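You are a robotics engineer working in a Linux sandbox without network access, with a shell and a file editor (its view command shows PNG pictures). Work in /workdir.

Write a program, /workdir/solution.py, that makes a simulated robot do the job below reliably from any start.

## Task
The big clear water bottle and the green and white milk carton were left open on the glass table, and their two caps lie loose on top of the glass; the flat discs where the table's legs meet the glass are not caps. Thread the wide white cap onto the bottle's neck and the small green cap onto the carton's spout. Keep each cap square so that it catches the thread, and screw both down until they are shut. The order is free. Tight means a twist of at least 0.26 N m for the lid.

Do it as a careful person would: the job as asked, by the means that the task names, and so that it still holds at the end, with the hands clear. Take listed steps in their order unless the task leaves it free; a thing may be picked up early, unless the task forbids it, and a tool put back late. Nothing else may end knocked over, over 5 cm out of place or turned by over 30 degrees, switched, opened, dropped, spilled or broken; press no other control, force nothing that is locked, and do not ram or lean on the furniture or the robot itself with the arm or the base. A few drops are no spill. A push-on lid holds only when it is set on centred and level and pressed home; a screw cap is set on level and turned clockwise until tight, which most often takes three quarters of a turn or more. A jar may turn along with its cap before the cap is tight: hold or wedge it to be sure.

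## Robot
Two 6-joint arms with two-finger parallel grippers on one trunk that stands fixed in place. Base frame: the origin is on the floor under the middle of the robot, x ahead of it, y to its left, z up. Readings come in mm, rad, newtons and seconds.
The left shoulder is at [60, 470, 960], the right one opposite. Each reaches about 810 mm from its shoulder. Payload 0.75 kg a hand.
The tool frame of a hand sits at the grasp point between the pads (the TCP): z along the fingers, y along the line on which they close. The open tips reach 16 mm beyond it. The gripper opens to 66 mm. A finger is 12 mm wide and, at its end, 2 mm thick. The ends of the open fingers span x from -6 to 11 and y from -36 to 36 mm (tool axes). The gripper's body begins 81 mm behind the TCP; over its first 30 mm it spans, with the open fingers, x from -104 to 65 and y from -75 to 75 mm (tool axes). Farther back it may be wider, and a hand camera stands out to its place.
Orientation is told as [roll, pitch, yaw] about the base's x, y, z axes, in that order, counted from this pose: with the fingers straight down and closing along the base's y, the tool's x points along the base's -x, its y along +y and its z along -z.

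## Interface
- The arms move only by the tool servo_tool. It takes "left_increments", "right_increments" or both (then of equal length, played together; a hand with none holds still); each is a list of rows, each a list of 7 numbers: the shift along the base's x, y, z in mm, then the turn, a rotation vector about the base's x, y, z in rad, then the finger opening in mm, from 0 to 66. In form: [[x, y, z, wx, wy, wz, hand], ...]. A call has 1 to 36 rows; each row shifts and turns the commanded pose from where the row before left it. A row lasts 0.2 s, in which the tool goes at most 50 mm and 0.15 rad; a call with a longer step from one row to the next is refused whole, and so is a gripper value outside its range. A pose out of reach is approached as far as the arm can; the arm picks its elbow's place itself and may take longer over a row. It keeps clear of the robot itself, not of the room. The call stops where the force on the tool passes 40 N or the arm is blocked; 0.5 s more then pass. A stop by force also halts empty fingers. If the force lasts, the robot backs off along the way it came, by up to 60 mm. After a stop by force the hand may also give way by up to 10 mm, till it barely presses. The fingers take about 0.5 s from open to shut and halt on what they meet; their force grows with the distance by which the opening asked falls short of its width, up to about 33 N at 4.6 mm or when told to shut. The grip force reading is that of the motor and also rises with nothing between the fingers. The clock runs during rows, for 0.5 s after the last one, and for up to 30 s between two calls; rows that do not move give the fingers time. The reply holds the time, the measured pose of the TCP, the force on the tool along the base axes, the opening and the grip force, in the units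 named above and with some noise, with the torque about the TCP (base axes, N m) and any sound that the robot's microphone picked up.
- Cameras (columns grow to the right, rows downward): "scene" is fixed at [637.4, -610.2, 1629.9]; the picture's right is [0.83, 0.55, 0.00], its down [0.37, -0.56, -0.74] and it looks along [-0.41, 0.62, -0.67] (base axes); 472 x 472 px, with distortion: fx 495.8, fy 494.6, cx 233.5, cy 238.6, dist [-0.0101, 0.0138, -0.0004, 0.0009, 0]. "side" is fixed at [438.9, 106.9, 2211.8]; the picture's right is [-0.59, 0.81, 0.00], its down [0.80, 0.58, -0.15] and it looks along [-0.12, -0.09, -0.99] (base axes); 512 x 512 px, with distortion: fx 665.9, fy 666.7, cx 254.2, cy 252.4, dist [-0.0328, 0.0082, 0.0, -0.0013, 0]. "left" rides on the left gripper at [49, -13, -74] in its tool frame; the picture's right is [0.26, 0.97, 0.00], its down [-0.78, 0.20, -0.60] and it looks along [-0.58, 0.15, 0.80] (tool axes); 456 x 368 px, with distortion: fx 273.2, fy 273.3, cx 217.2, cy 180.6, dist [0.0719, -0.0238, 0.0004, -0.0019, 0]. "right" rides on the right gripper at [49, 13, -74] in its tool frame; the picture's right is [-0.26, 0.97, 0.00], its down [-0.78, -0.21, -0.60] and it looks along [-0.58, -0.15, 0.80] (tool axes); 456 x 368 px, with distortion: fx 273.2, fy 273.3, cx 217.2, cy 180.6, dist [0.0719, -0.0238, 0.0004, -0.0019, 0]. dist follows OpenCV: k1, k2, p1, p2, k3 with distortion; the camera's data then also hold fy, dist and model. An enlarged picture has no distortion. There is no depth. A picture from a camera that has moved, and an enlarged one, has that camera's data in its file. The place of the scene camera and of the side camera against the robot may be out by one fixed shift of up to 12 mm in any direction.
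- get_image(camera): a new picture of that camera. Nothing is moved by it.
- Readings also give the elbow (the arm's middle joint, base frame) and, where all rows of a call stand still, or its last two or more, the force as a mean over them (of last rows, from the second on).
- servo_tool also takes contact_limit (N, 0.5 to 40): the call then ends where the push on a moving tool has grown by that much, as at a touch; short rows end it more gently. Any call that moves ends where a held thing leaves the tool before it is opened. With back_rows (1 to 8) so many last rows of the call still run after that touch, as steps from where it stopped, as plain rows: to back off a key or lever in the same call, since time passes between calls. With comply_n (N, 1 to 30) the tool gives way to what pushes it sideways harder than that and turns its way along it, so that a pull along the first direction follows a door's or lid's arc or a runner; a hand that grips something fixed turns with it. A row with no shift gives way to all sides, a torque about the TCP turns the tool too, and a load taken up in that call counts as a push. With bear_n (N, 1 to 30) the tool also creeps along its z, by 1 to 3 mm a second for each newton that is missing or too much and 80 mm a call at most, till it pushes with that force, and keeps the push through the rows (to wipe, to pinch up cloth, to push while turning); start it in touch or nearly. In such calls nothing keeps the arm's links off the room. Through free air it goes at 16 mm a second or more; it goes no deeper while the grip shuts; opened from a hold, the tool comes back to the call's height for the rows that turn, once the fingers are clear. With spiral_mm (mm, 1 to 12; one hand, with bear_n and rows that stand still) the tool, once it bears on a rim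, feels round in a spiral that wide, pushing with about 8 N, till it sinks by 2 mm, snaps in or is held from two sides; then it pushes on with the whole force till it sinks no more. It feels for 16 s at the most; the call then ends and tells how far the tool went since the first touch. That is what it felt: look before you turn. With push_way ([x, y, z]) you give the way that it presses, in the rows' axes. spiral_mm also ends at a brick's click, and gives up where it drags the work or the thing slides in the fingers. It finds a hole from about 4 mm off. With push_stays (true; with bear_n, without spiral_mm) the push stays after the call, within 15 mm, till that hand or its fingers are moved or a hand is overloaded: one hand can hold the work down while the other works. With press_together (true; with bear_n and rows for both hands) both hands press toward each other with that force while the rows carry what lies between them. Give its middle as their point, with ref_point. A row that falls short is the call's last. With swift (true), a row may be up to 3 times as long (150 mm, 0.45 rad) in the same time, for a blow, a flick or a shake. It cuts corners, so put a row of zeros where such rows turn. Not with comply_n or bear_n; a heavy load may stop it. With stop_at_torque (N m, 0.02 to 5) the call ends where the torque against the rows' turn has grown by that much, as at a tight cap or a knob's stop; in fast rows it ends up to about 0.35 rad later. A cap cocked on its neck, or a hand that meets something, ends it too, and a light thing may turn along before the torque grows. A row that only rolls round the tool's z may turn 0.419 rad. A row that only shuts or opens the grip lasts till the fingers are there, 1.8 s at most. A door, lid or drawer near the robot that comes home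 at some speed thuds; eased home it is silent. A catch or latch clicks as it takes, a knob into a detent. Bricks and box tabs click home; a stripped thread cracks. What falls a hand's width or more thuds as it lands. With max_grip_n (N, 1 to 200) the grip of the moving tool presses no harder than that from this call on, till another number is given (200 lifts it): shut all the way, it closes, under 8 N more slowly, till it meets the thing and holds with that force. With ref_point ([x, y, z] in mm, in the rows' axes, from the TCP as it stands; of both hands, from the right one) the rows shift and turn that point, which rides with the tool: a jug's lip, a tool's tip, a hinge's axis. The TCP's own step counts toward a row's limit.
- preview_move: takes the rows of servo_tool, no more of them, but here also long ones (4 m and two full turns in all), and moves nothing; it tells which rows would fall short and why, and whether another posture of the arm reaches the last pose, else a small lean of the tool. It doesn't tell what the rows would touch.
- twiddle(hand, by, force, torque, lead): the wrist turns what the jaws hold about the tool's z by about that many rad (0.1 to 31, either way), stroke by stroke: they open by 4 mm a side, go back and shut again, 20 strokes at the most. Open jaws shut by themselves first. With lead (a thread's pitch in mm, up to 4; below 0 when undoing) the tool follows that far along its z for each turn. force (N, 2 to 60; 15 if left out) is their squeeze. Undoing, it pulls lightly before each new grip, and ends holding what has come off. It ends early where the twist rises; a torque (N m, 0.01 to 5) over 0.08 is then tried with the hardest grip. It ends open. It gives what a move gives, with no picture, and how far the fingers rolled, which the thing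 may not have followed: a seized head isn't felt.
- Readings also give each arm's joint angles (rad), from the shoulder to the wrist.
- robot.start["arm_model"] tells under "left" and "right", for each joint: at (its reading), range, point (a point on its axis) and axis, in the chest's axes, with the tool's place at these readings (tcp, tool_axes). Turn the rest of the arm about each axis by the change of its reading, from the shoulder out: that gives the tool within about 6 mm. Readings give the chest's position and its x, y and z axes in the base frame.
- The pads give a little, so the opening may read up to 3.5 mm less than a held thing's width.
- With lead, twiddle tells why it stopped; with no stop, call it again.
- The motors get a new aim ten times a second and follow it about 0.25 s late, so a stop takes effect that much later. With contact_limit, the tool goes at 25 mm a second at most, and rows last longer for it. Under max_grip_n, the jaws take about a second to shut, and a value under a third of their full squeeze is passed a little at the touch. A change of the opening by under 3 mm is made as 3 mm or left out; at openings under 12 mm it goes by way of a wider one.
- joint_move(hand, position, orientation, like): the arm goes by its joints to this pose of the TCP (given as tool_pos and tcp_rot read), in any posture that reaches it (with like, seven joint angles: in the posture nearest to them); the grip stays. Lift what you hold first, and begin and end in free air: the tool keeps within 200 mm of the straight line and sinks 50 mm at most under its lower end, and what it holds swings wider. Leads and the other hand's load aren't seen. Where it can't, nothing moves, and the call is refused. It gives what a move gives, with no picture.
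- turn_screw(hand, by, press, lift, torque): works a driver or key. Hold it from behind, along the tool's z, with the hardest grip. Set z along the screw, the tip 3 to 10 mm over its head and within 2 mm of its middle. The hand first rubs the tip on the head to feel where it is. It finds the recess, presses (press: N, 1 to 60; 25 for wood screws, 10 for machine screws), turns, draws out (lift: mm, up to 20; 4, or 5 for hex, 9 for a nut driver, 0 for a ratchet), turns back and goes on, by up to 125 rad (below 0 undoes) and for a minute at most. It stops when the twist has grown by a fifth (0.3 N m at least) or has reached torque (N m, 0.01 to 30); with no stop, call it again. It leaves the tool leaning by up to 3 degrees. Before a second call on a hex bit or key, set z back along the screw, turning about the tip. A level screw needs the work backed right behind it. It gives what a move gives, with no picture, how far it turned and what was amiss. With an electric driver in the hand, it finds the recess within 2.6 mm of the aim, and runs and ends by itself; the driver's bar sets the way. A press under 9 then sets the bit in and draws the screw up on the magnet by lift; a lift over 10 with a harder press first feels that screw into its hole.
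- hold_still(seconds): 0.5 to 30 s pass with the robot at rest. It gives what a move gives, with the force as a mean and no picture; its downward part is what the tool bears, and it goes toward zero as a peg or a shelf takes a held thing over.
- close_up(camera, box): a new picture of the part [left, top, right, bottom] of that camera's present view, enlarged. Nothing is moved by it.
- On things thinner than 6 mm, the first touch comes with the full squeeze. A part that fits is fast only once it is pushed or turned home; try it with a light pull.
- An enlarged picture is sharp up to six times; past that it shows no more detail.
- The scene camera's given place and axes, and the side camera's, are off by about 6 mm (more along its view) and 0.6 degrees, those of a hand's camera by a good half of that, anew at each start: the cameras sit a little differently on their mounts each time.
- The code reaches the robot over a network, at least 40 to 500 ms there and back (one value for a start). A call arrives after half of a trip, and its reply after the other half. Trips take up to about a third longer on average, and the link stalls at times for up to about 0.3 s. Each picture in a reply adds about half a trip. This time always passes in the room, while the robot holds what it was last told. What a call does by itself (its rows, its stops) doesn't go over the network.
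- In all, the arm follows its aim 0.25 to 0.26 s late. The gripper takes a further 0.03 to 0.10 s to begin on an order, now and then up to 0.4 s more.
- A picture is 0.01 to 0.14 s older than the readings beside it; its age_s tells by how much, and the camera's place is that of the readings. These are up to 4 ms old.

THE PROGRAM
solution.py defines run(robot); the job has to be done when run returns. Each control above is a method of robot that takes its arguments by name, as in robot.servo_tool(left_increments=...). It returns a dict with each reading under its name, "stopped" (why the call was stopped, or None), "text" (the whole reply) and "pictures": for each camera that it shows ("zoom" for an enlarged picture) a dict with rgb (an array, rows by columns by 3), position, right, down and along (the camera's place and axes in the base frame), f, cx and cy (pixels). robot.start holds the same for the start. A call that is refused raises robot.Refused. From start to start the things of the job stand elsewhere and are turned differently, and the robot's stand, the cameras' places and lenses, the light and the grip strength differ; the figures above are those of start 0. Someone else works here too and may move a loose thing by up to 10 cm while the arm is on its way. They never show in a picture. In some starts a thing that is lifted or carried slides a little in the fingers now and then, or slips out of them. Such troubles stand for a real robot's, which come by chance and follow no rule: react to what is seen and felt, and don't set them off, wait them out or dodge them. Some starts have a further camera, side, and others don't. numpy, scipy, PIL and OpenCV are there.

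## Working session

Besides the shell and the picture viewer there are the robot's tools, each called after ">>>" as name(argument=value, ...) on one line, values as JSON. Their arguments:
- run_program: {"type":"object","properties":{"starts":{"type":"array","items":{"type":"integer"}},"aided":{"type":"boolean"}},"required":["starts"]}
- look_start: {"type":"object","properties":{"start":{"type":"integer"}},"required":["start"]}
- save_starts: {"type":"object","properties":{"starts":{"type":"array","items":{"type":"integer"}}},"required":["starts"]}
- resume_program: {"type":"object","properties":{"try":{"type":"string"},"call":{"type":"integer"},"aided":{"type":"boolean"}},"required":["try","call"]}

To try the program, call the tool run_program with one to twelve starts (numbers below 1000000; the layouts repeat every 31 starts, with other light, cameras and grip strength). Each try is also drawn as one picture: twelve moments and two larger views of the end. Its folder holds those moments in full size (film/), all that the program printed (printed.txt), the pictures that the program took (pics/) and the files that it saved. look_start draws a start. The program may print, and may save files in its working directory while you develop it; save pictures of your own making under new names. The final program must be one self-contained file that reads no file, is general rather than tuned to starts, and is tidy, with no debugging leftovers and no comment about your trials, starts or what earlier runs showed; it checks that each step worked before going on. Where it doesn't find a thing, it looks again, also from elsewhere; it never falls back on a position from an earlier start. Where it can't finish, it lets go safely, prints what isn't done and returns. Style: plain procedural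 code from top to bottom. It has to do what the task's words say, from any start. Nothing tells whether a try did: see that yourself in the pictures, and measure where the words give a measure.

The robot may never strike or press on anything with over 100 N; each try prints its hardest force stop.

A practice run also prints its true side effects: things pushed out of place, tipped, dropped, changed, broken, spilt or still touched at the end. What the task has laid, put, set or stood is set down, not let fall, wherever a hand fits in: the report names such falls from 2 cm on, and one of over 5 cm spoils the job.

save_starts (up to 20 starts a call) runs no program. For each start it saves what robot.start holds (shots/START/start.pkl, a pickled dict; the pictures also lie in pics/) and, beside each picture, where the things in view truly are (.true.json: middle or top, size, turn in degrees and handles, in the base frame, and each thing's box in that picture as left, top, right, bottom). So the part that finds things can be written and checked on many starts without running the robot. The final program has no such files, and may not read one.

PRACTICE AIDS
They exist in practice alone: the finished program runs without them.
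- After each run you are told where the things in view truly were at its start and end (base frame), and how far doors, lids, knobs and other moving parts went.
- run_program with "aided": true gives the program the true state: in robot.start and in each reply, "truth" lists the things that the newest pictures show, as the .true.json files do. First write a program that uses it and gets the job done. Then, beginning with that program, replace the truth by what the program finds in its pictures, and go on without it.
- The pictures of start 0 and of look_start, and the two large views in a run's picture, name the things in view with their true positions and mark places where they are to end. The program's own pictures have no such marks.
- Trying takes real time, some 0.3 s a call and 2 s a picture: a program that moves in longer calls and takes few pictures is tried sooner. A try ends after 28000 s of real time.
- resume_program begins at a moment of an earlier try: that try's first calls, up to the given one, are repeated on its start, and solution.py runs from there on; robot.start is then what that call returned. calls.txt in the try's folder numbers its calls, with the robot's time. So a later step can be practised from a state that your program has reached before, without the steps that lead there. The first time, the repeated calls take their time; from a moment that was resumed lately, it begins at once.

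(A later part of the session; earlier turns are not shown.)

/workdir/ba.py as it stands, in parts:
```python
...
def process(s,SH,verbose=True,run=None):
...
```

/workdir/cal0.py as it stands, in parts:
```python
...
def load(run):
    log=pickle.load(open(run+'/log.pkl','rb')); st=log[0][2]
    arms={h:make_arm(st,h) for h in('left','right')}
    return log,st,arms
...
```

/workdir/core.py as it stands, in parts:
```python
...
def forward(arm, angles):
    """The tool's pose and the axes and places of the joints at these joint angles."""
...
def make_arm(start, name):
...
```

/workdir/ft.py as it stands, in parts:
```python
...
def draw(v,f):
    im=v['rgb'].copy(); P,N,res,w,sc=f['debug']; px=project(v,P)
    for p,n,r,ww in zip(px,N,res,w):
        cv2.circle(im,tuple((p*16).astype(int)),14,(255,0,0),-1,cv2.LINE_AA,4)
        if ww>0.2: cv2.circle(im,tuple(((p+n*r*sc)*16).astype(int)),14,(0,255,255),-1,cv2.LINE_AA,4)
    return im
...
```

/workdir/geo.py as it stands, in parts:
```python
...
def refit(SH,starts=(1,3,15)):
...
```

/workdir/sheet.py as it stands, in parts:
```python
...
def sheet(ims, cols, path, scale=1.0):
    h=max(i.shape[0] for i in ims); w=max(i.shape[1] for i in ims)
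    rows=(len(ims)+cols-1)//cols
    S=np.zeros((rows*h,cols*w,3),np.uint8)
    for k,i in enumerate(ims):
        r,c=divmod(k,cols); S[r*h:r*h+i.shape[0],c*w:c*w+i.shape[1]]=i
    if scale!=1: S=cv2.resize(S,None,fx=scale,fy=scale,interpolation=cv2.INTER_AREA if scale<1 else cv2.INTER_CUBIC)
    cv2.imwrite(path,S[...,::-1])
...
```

View /workdir/v/a.png

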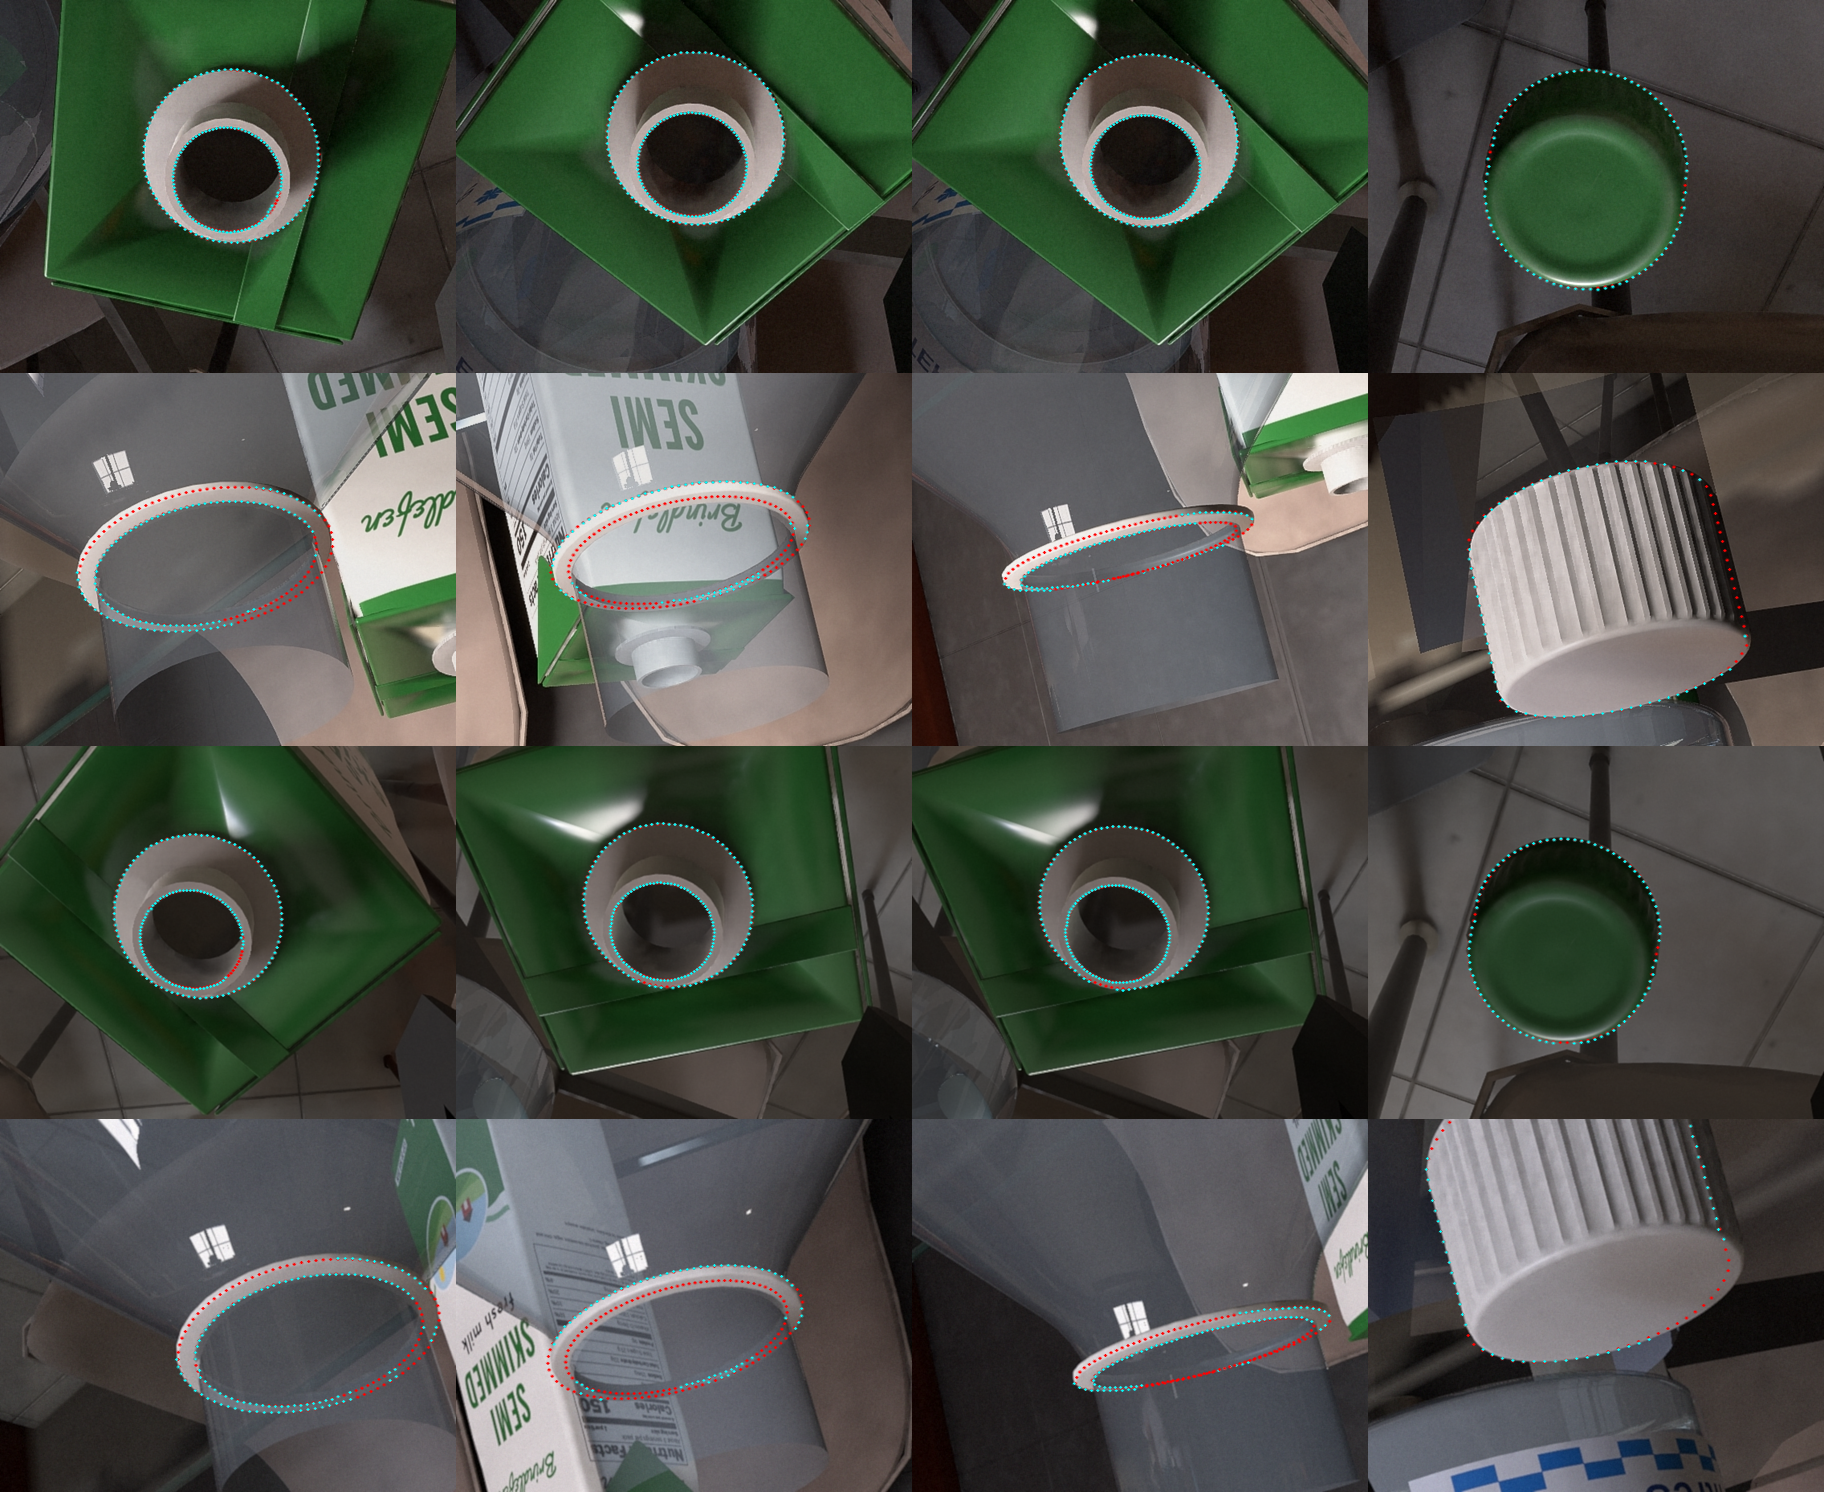

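```bash
cd /workdir && cat > geo2.py <<'EOF'
from geo import *
S=pickle.load(open('sh.pkl','rb'))
S['ring']['outlines']=[([(23.1,-2.4),(23.1,0.0)],'white',1),([(20.1,0.0)],'white',-1)]
S['spout']['outlines']=[([(15.5,-10)],'white',1),([(9.0,0.0)],'white',-1)]
for it in range(3): S,data=refit(S)
pickle.dump(S,open('sh2.pkl','wb'))
ims=[]
for s in (1,3,15):
    o=process(s,S,False)
    for n,v,f,G in o:
        if n=='ring': print(s,n,(f['centre']-G)@v['pose'][:3,:3],round(f['match'],2))
    ims+=[draw(v,f)[30:330] for k,(n,v,f,G) in enumerate(o) if k in (11,13,14,15)]
sheet(ims,4,'v/a.png')
EOF
python geo2.py
```

```text
wc 8 [([(22.93, -28.54), (23.02, -1.09), (21.75, 0.0)], 'white', 1)]
gc 6 [([(13.59, -12.0), (12.82, -1.7), (11.72, 0.0)], 'green', 1)]
spout 27 [([(15.51, -9.72)], 'white', 1), ([(9.0, 0.0)], 'white', -1)]
ring 12 [([(23.15, -2.15), (23.23, -0.3)], 'white', 1), ([(20.18, 0.0)], 'white', -1)]
wc 8 [([(22.92, -28.6), (23.02, -1.13), (21.66, 0.0)], 'white', 1)]
gc 6 [([(13.59, -12.07), (12.82, -1.76), (11.67, 0.0)], 'green', 1)]
spout 27 [([(15.52, -9.7)], 'white', 1), ([(9.0, 0.0)], 'white', -1)]
ring 15 [([(23.17, -2.06), (23.24, -0.4)], 'white', 1), ([(20.19, 0.0)], 'white', -1)]
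wc 8 [([(22.89, -28.61), (22.98, -1.14), (21.59, 0.0)], 'white', 1)]
gc 6 [([(13.59, -12.19), (12.82, -1.86), (11.67, 0.0)], 'green', 1)]
spout 27 [([(15.53, -9.7)], 'white', 1), ([(9.01, 0.0)], 'white', -1)]
ring 15 [([(23.19, -2.02), (23.22, -0.43)], 'white', 1), ([(20.18, 0.0)], 'white', -1)]
1 ring [-0.12  0.54 -0.09] 0.74
1 ring [-0.27 -0.42  0.28] 0.69
1 ring [ 0.14 -0.18  0.28] 0.49
1 ring [ 0.11 -0.02 -0.08] 0.81
1 ring [-0.04  0.19 -0.94] 0.66
3 ring [-0.01  0.29  0.11] 0.69
3 ring [ 0.01  0.18 -1.01] 0.71
3 ring [ 0.04 -0.66  1.  ] 0.6
3 ring [ 0.03 -0.03  0.03] 0.83
3 ring [-0.25  0.4  -0.4 ] 0.63
15 ring [0.4  0.21 0.79] 0.76
15 ring [-0.3  -0.01 -0.23] 0.67
15 ring [ 0.45 -0.52  0.31] 0.64
15 ring [-0.   -0.18 -0.12] 0.91
15 ring [-0.45  0.44 -0.95] 0.55
```

View /workdir/v/a.png

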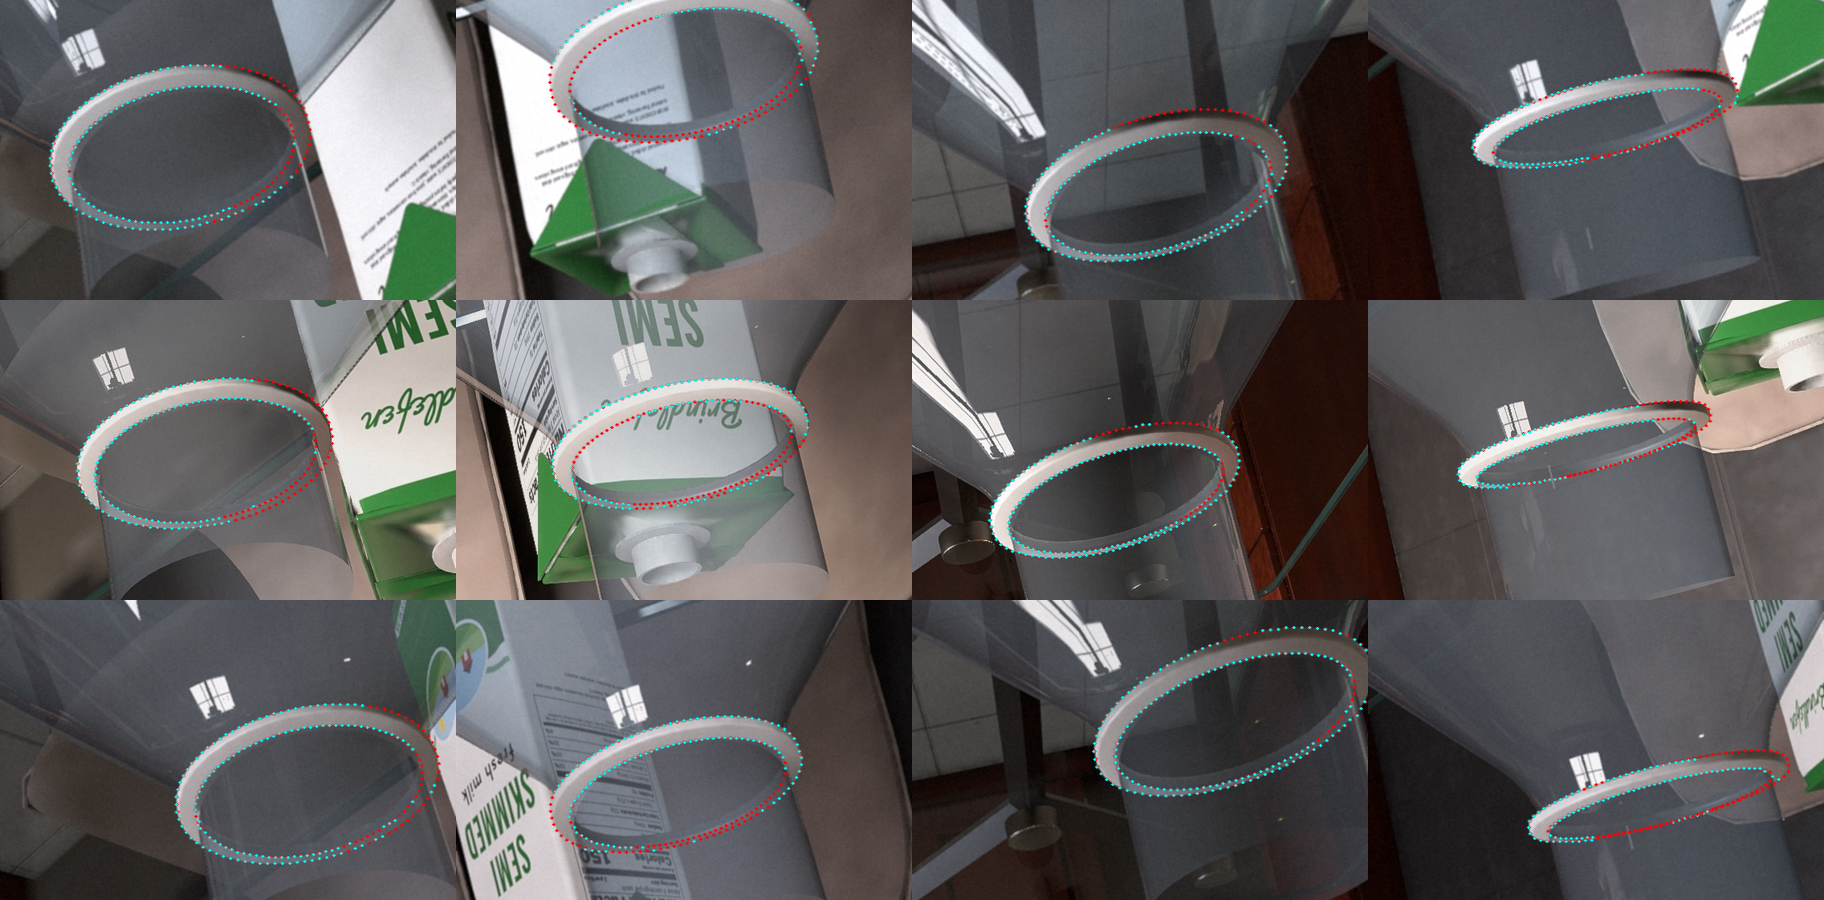

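```bash
cd /workdir && python - <<'EOF'
from cal0 import *
np.set_printoptions(precision=3)
for s in (0,7):
  st=pickle.load(open(f'shots/{s}/start.pkl','rb'))
  for h in ('left','right'):
    a=make_arm(st,h); T,ax,pl=forward(a,np.zeros(6))
    print(s,h,st['chest position'],st['chest axes']); print(np.c_[ax,pl,a['limits']]); print(T[:3]); print(a['mount'][:3,3])
EOF
python - <<'EOF'
import pickle,numpy as np
for s in range(0,40,3):
    st=pickle.load(open(f'/workdir/shots/{s}/start.pkl','rb')); print(s,st['chest position'],st['chest axes'],st['left_tool_pos'],st['right_tool_pos'],st['left_tcp_rot'],st['right_tcp_rot'])
EOF
cat tab.py | head -30; python tab.py | head -40
```

```text
0 left [-0.0, 0.3, 959.9] [[1.0, 0.0, 0.0], [0.0, 1.0, 0.0], [0.0, 0.0, 1.0]]
[[   0.       0.      -1.      60.     470.3    911.9     -3.054    3.054]
 [   0.       1.       0.      60.     470.3    959.9     -1.815    1.222]
 [   0.       1.      -0.     119.518  470.301 1259.905    0.035    3.107]
 [   0.      -0.      -1.     119.483  470.283 1459.881   -3.054    3.054]
 [   0.       1.      -0.     119.544  470.318 1559.953   -1.833    2.199]
 [   0.       0.      -1.     119.575  470.36  1664.659   -3.054    3.054]]
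[[   1.       0.001   -0.001  119.536]
 [  -0.001    1.       0.     470.285]
 [   0.001   -0.       1.    1759.663]]
[ 48.814 -11.987 -73.346]
0 right [-0.0, 0.3, 959.9] [[1.0, 0.0, 0.0], [0.0, 1.0, 0.0], [0.0, 0.0, 1.0]]
[[   0.       0.       1.      60.    -469.7    911.8     -3.054    3.054]
 [  -0.       1.       0.      60.    -469.7    959.9     -1.815    1.222]
 [  -0.       1.       0.     119.552 -469.73  1259.942    0.035    3.107]
 [   0.      -0.       1.     119.564 -469.678 1459.893   -3.054    3.054]
 [  -0.       1.       0.     119.65  -469.702 1559.948   -1.833    2.199]
 [  -0.      -0.       1.     119.637 -469.68  1664.65    -3.054    3.054]]
[[   1.      -0.001   -0.001  119.591]
 [   0.001    1.      -0.    -469.75 ]
 [   0.001    0.       1.    1759.652]]
[ 48.969  13.5   -73.756]
7 left [-0.1, 0.0, 960.1] [[1.0, -0.0002, 0.0], [0.0002, 1.0, 0.0], [0.0, 0.0, 1.0]]
[[   0.       0.      -1.      59.9    470.     912.1     -3.054    3.054]
 [   0.       1.       0.      59.9    470.     960.1     -1.815    1.222]
 [   0.       1.       0.     119.419  470.03  1260.087    0.035    3.107]
 [   0.       0.      -1.     119.393  469.977 1460.144   -3.054    3.054]
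 [   0.       1.      -0.     119.364  469.983 1560.137   -1.833    2.199]
 [   0.      -0.      -1.     119.383  470.005 1664.94    -3.054    3.054]]
[[   1.       0.001   -0.001  119.337]
 [  -0.001    1.       0.     469.984]
 [   0.001   -0.       1.    1759.942]]
[ 49.139 -13.431 -73.323]
7 right [-0.1, 0.0, 960.1] [[1.0, -0.0002, 0.0], [0.0002, 1.0, 0.0], [0.0, 0.0, 1.0]]
[[   0.       0.       1.      59.9   -470.     912.      -3.054    3.054]
 [  -0.       1.       0.      59.9   -470.     960.1     -1.815    1.222]
 [  -0.       1.      -0.     119.47  -469.984 1260.066    0.035    3.107]
 [   0.      -0.       1.     119.443 -470.002 1460.146   -3.054    3.054]
 [   0.       1.       0.     119.422 -470.017 1560.063   -1.833    2.199]
 [   0.      -0.       1.     119.329 -470.008 1664.769   -3.054    3.054]]
[[   1.      -0.001   -0.001  119.265]
 [   0.001    1.      -0.    -470.006]
 [   0.001    0.       1.    1759.774]]
[ 48.791  12.134 -73.672]
0 [-0.0, 0.3, 959.9] [[1.0, 0.0, 0.0], [0.0, 1.0, 0.0], [0.0, 0.0, 1.0]] [294.6, 196.8, 1145.0] [300.4, -470.2, 1158.5] [0.007, 0.007, 0.0] [0.0, 0.005, 0.0]
3 [-0.1, 0.0, 959.9] [[1.0, 0.0, 0.0], [0.0, 1.0, 0.0], [0.0, 0.0, 1.0]] [258.6, 131.1, 1144.7] [275.7, -91.9, 1144.3] [0.009, 0.007, -0.001] [-0.01, 0.005, 0.0]
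6 [0.2, -0.1, 959.9] [[1.0, 0.0, 0.0], [0.0, 1.0, 0.0], [0.0, 0.0, 1.0]] [305.7, 286.3, 1145.3] [300.5, -470.5, 1158.1] [0.007, 0.007, -0.002] [-0.004, 0.006, 0.002]
9 [0.0, 0.1, 960.0] [[1.0, -0.0002, 0.0], [0.0002, 1.0, 0.0], [0.0, 0.0, 1.0]] [277.5, 220.4, 1144.7] [282.4, -68.1, 1143.7] [0.008, 0.005, -0.002] [-0.011, 0.007, 0.002]
12 [0.2, 0.1, 960.1] [[1.0, 0.0, 0.0], [0.0, 1.0, 0.0], [0.0, 0.0, 1.0]] [307.6, 283.8, 1145.5] [300.1, -470.3, 1158.6] [0.005, 0.007, 0.0] [-0.002, 0.005, -0.003]
15 [-0.0, 0.1, 960.0] [[1.0, -0.0002, 0.0], [0.0002, 1.0, 0.0], [0.0, 0.0, 1.0]] [278.2, 219.7, 1145.5] [278.1, -82.9, 1144.1] [0.007, 0.006, -0.002] [-0.011, 0.005, 0.0]
18 [-0.0, 0.1, 960.0] [[1.0, 0.0, 0.0], [0.0, 1.0, 0.0], [0.0, 0.0, 1.0]] [291.7, 201.8, 1144.6] [300.1, -470.2, 1158.7] [0.007, 0.007, -0.001] [-0.002, 0.005, 0.0]
21 [-0.1, 0.0, 960.0] [[1.0, 0.0, 0.0], [0.0, 1.0, 0.0], [0.0, 0.0, 1.0]] [256.1, 136.8, 1144.2] [300.3, -470.3, 1158.0] [0.01, 0.004, -0.002] [-0.002, 0.009, 0.0]
24 [0.0, 0.1, 959.9] [[1.0, 0.0, 0.0], [0.0, 1.0, 0.0], [0.0, 0.0, 1.0]] [308.3, 174.6, 1144.6] [300.4, -470.2, 1158.4] [0.009, 0.009, -0.002] [-0.002, 0.007, -0.002]
27 [-0.0, -0.1, 960.0] [[1.0, 0.0, 0.0], [0.0, 1.0, 0.0], [0.0, 0.0, 1.0]] [295.8, 195.7, 1145.1] [283.4, -65.5, 1143.8] [0.007, 0.005, 0.0] [-0.012, 0.005, 0.0]
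30 [-0.1, 0.1, 960.1] [[1.0, 0.0, 0.0], [0.0, 1.0, 0.0], [0.0, 0.0, 1.0]] [304.5, 181.7, 1145.2] [268.9, -109.3, 1144.7] [0.007, 0.005, -0.002] [-0.011, 0.005, 0.0]
33 [0.0, -0.0, 960.0] [[1.0, 0.0, 0.0], [0.0, 1.0, 0.0], [0.0, 0.0, 1.0]] [283.3, 213.1, 1174.1] [300.5, -469.8, 1157.9] [0.009, 0.007, 0.0] [0.0, 0.009, -0.002]
36 [-0.0, 0.0, 960.1] [[1.0, 0.0, 0.0], [0.0, 1.0, 0.0], [0.0, 0.0, 1.0]] [256.3, 136.3, 1144.5] [273.4, -98.0, 1144.2] [0.009, 0.007, -0.002] [-0.01, 0.005, 0.0]
39 [0.1, -0.0, 959.9] [[1.0, 0.0, 0.0], [0.0, 1.0, 0.0], [0.0, 0.0, 1.0]] [311.0, 169.4, 1144.9] [267.6, -113.5, 1144.8] [0.005, 0.005, -0.002] [-0.007, 0.007, 0.002]
import pickle, json, glob, numpy as np, os
for i in sorted(int(d) for d in os.listdir('shots')):
    s=pickle.load(open(f'shots/{i}/start.pkl','rb'))
    t=json.load(open(f'shots/{i}/pics/000_scene.true.json'))
    print(i, 'side' in s['pictures'], s['chest position'], s['left_tool_pos'], s['right_tool_pos'], s['arm_model']['left']['point'][1], s['pictures']['scene']['position'], s['pictures']['scene']['rgb'].shape, s['pictures']['left']['rgb'].shape, s['pictures']['left']['f'])
    for th in t['things']:
        print('     ', th['name'], th['centre'], th['size'], th['yaw'], th['foot_top_z'])
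0 True [-0.0, 0.3, 959.9] [294.6, 196.8, 1145.0] [300.4, -470.2, 1158.5] [60.0, 470.0, 0.0] [ 637.4 -610.2 1629.9] (472, 472, 3) (368, 456, 3) 273.2
      big water bottle [430.0, 0.0, 894.0] [149.0, 149.0, 288.0] -90.0 [750.0, 1038.0]
      milk carton [476.0, 197.0, 866.0] [69.0, 69.0, 233.0] 40.0 [750.0, 983.0]
      lid [290.0, 100.0, 755.0] [27.0, 27.0, 11.0] -90.0 [750.0, 761.0]
1 True [0.0, 0.1, 960.1] [311.4, 170.6, 1144.1] [268.6, -110.2, 1144.6] [60.0, 470.0, 0.0] [ -72.4  358.8 1587.6] (472, 472, 3) (368, 456, 3) 273.2
      big water bottle [430.0, -50.0, 894.0] [149.0, 149.0, 288.0] -90.0 [750.0, 1038.0]
      milk carton [480.0, 134.0, 866.0] [69.0, 69.0, 233.0] 97.0 [750.0, 983.0]
      lid [310.0, -180.0, 764.0] [46.0, 46.0, 28.0] -90.0 [750.0, 778.0]
      lid [290.0, 50.0, 755.0] [27.0, 27.0, 11.0] -90.0 [750.0, 761.0]
2 False [0.0, -0.1, 959.8] [316.1, 273.8, 1166.3] [300.4, -470.0, 1158.0] [60.0, 470.0, 0.0] [ 493.5   67.4 1828.4] (472, 472, 3) (368, 456, 3) 273.2
      big water bottle [430.0, 50.0, 894.0] [149.0, 149.0, 288.0] -90.0 [750.0, 1038.0]
      milk carton [383.0, 202.0, 866.0] [69.0, 69.0, 233.0] 17.0 [750.0, 983.0]
      lid [290.0, 150.0, 755.0] [27.0, 27.0, 11.0] -90.0 [750.0, 761.0]
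3 True [-0.1, 0.0, 959.9] [258.6, 131.1, 1144.7] [275.7, -91.9, 1144.3] [60.0, 470.0, 0.0] [ 582.6 -389.8 1569.3] (472, 472, 3) (368, 456, 3) 273.2
      big water bottle [430.0, 0.0, 894.0] [149.0, 149.0, 288.0] -90.0 [750.0, 1038.0]
      milk carton [467.0, 146.0, 866.0] [69.0, 69.0, 233.0] -35.0 [750.0, 983.0]
      lid [310.0, -130.0, 764.0] [46.0, 46.0, 28.0] -90.0 [750.0, 778.0]
      lid [290.0, 100.0, 755.0] [27.0, 27.0, 11.0] -90.0 [750.0, 761.0]
4 True [-0.2, -0.1, 960.1] [272.2, 227.3, 1182.0] [282.2, -67.9, 1143.0] [60.0, 470.0, 0.0] [ 381.  -516.8 1501.6] (472, 472, 3) (368, 456, 3) 273.2
      big water bottle [430.0, 50.0, 894.0] [149.0, 149.0, 288.0] -90.0 [750.0, 1038.0]
      milk carton [477.0, 213.0, 866.0] [69.0, 69.0, 233.0] -48.0 [750.0, 983.0]
      lid [310.0, -80.0, 764.0] [46.0, 46.0, 28.0] -90.0 [750.0, 778.0]
      lid [290.0, 150.0, 755.0] [27.0, 27.0, 11.0] -90.0 [750.0, 761.0]
5 False [-0.0, 0.0, 959.8] [306.6, 178.2, 1144.4] [300.1, -470.2, 1158.0] [60.0, 470.0, 0.0] [ 487.8  -63.2 1847.6] (472, 472, 3) (368, 456, 3) 273.2
      big water bottle [480.0, 0.0, 894.0] [149.0, 149.0, 288.0] -90.0 [750.0, 1038.0]
      milk carton [331.0, 195.0, 866.0] [69.0, 69.0, 233.0] 5.0 [750.0, 983.0]
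      lid [340.0, 100.0, 755.0] [27.0, 27.0, 11.0] -90.0 [750.0, 761.0]
6 True [0.2, -0.1, 959.9] [305.7, 286.3, 1145.3] [300.5, -470.5, 1158.1] [60.0, 470.0, 0.0] [-300.   341.2 1464. ] (472, 472, 3) (368, 456, 3) 273.2
      big water bottle [462.0, 80.0, 894.0] [149.0, 149.0, 288.0] -178.0 [750.0, 1038.0]
      milk carton [436.0, 249.0, 866.0] [69.0, 69.0, 233.0] 18.0 [750.0, 983.0]
      lid [290.0, 100.0, 755.0] [27.0, 27.0, 11.0] -90.0 [750.0, 761.0]
7 True [-0.1, 0.0, 960.1] [308.8, 173.7, 1166.9] [278.3, -81.0, 1144.1] [60.0, 470.0, 0.0] [ 769.5  184.6 1540.1] (472, 472, 3) (368, 456, 3) 273.2
      big water bottle [430.0, -50.0, 894.0] [149.0, 149.0, 288.0] -90.0 [750.0, 1038.0]
      milk carton [432.0, 155.0, 866.0] [69.0, 69.0, 233.0] -180.0 [750.0, 983.0]
      lid [310.0, -180.0, 764.0] [46.0, 46.0, 28.0] -90.0 [750.0, 778.0]
      lid [290.0, 50.0, 755.0] [27.0, 27.0, 11.0] -90.0 [750.0, 761.0]
8 False [0.1, -0.1, 959.8] [255.7, 137.0, 1145.1] [276.0, -90.5, 1144.1] [60.0, 470.0, 0.0] [ 406.8 -105.1 1765.9] (472, 472, 3) (368, 456, 3) 273.2
      big water bottle [430.0, -50.0, 894.0] [149.0, 149.0, 288.0] -90.0 [750.0, 1038.0]
      milk carton [317.0, 179.0, 866.0] [69.0, 69.0, 233.0] 152.0 [750.0, 983.0]
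      lid [310.0, -180.0, 764.0] [46.0, 46.0, 28.0] -90.0 [750.0, 778.0]Traceback (most recent call last):
  File "/workdir/tab.py", line 7, in <module>
    print('     ', th['name'], th['centre'], th['size'], th['yaw'], th['foot_top_z'])
    ~~~~~^^^^^^^^^^^^^^^^^^^^^^^^^^^^^^^^^^^^^^^^^^^^^^^^^^^^^^^^^^^^^^^^^^^^^^^^^^^^
BrokenPipeError: [Errno 32] Broken pipe
```

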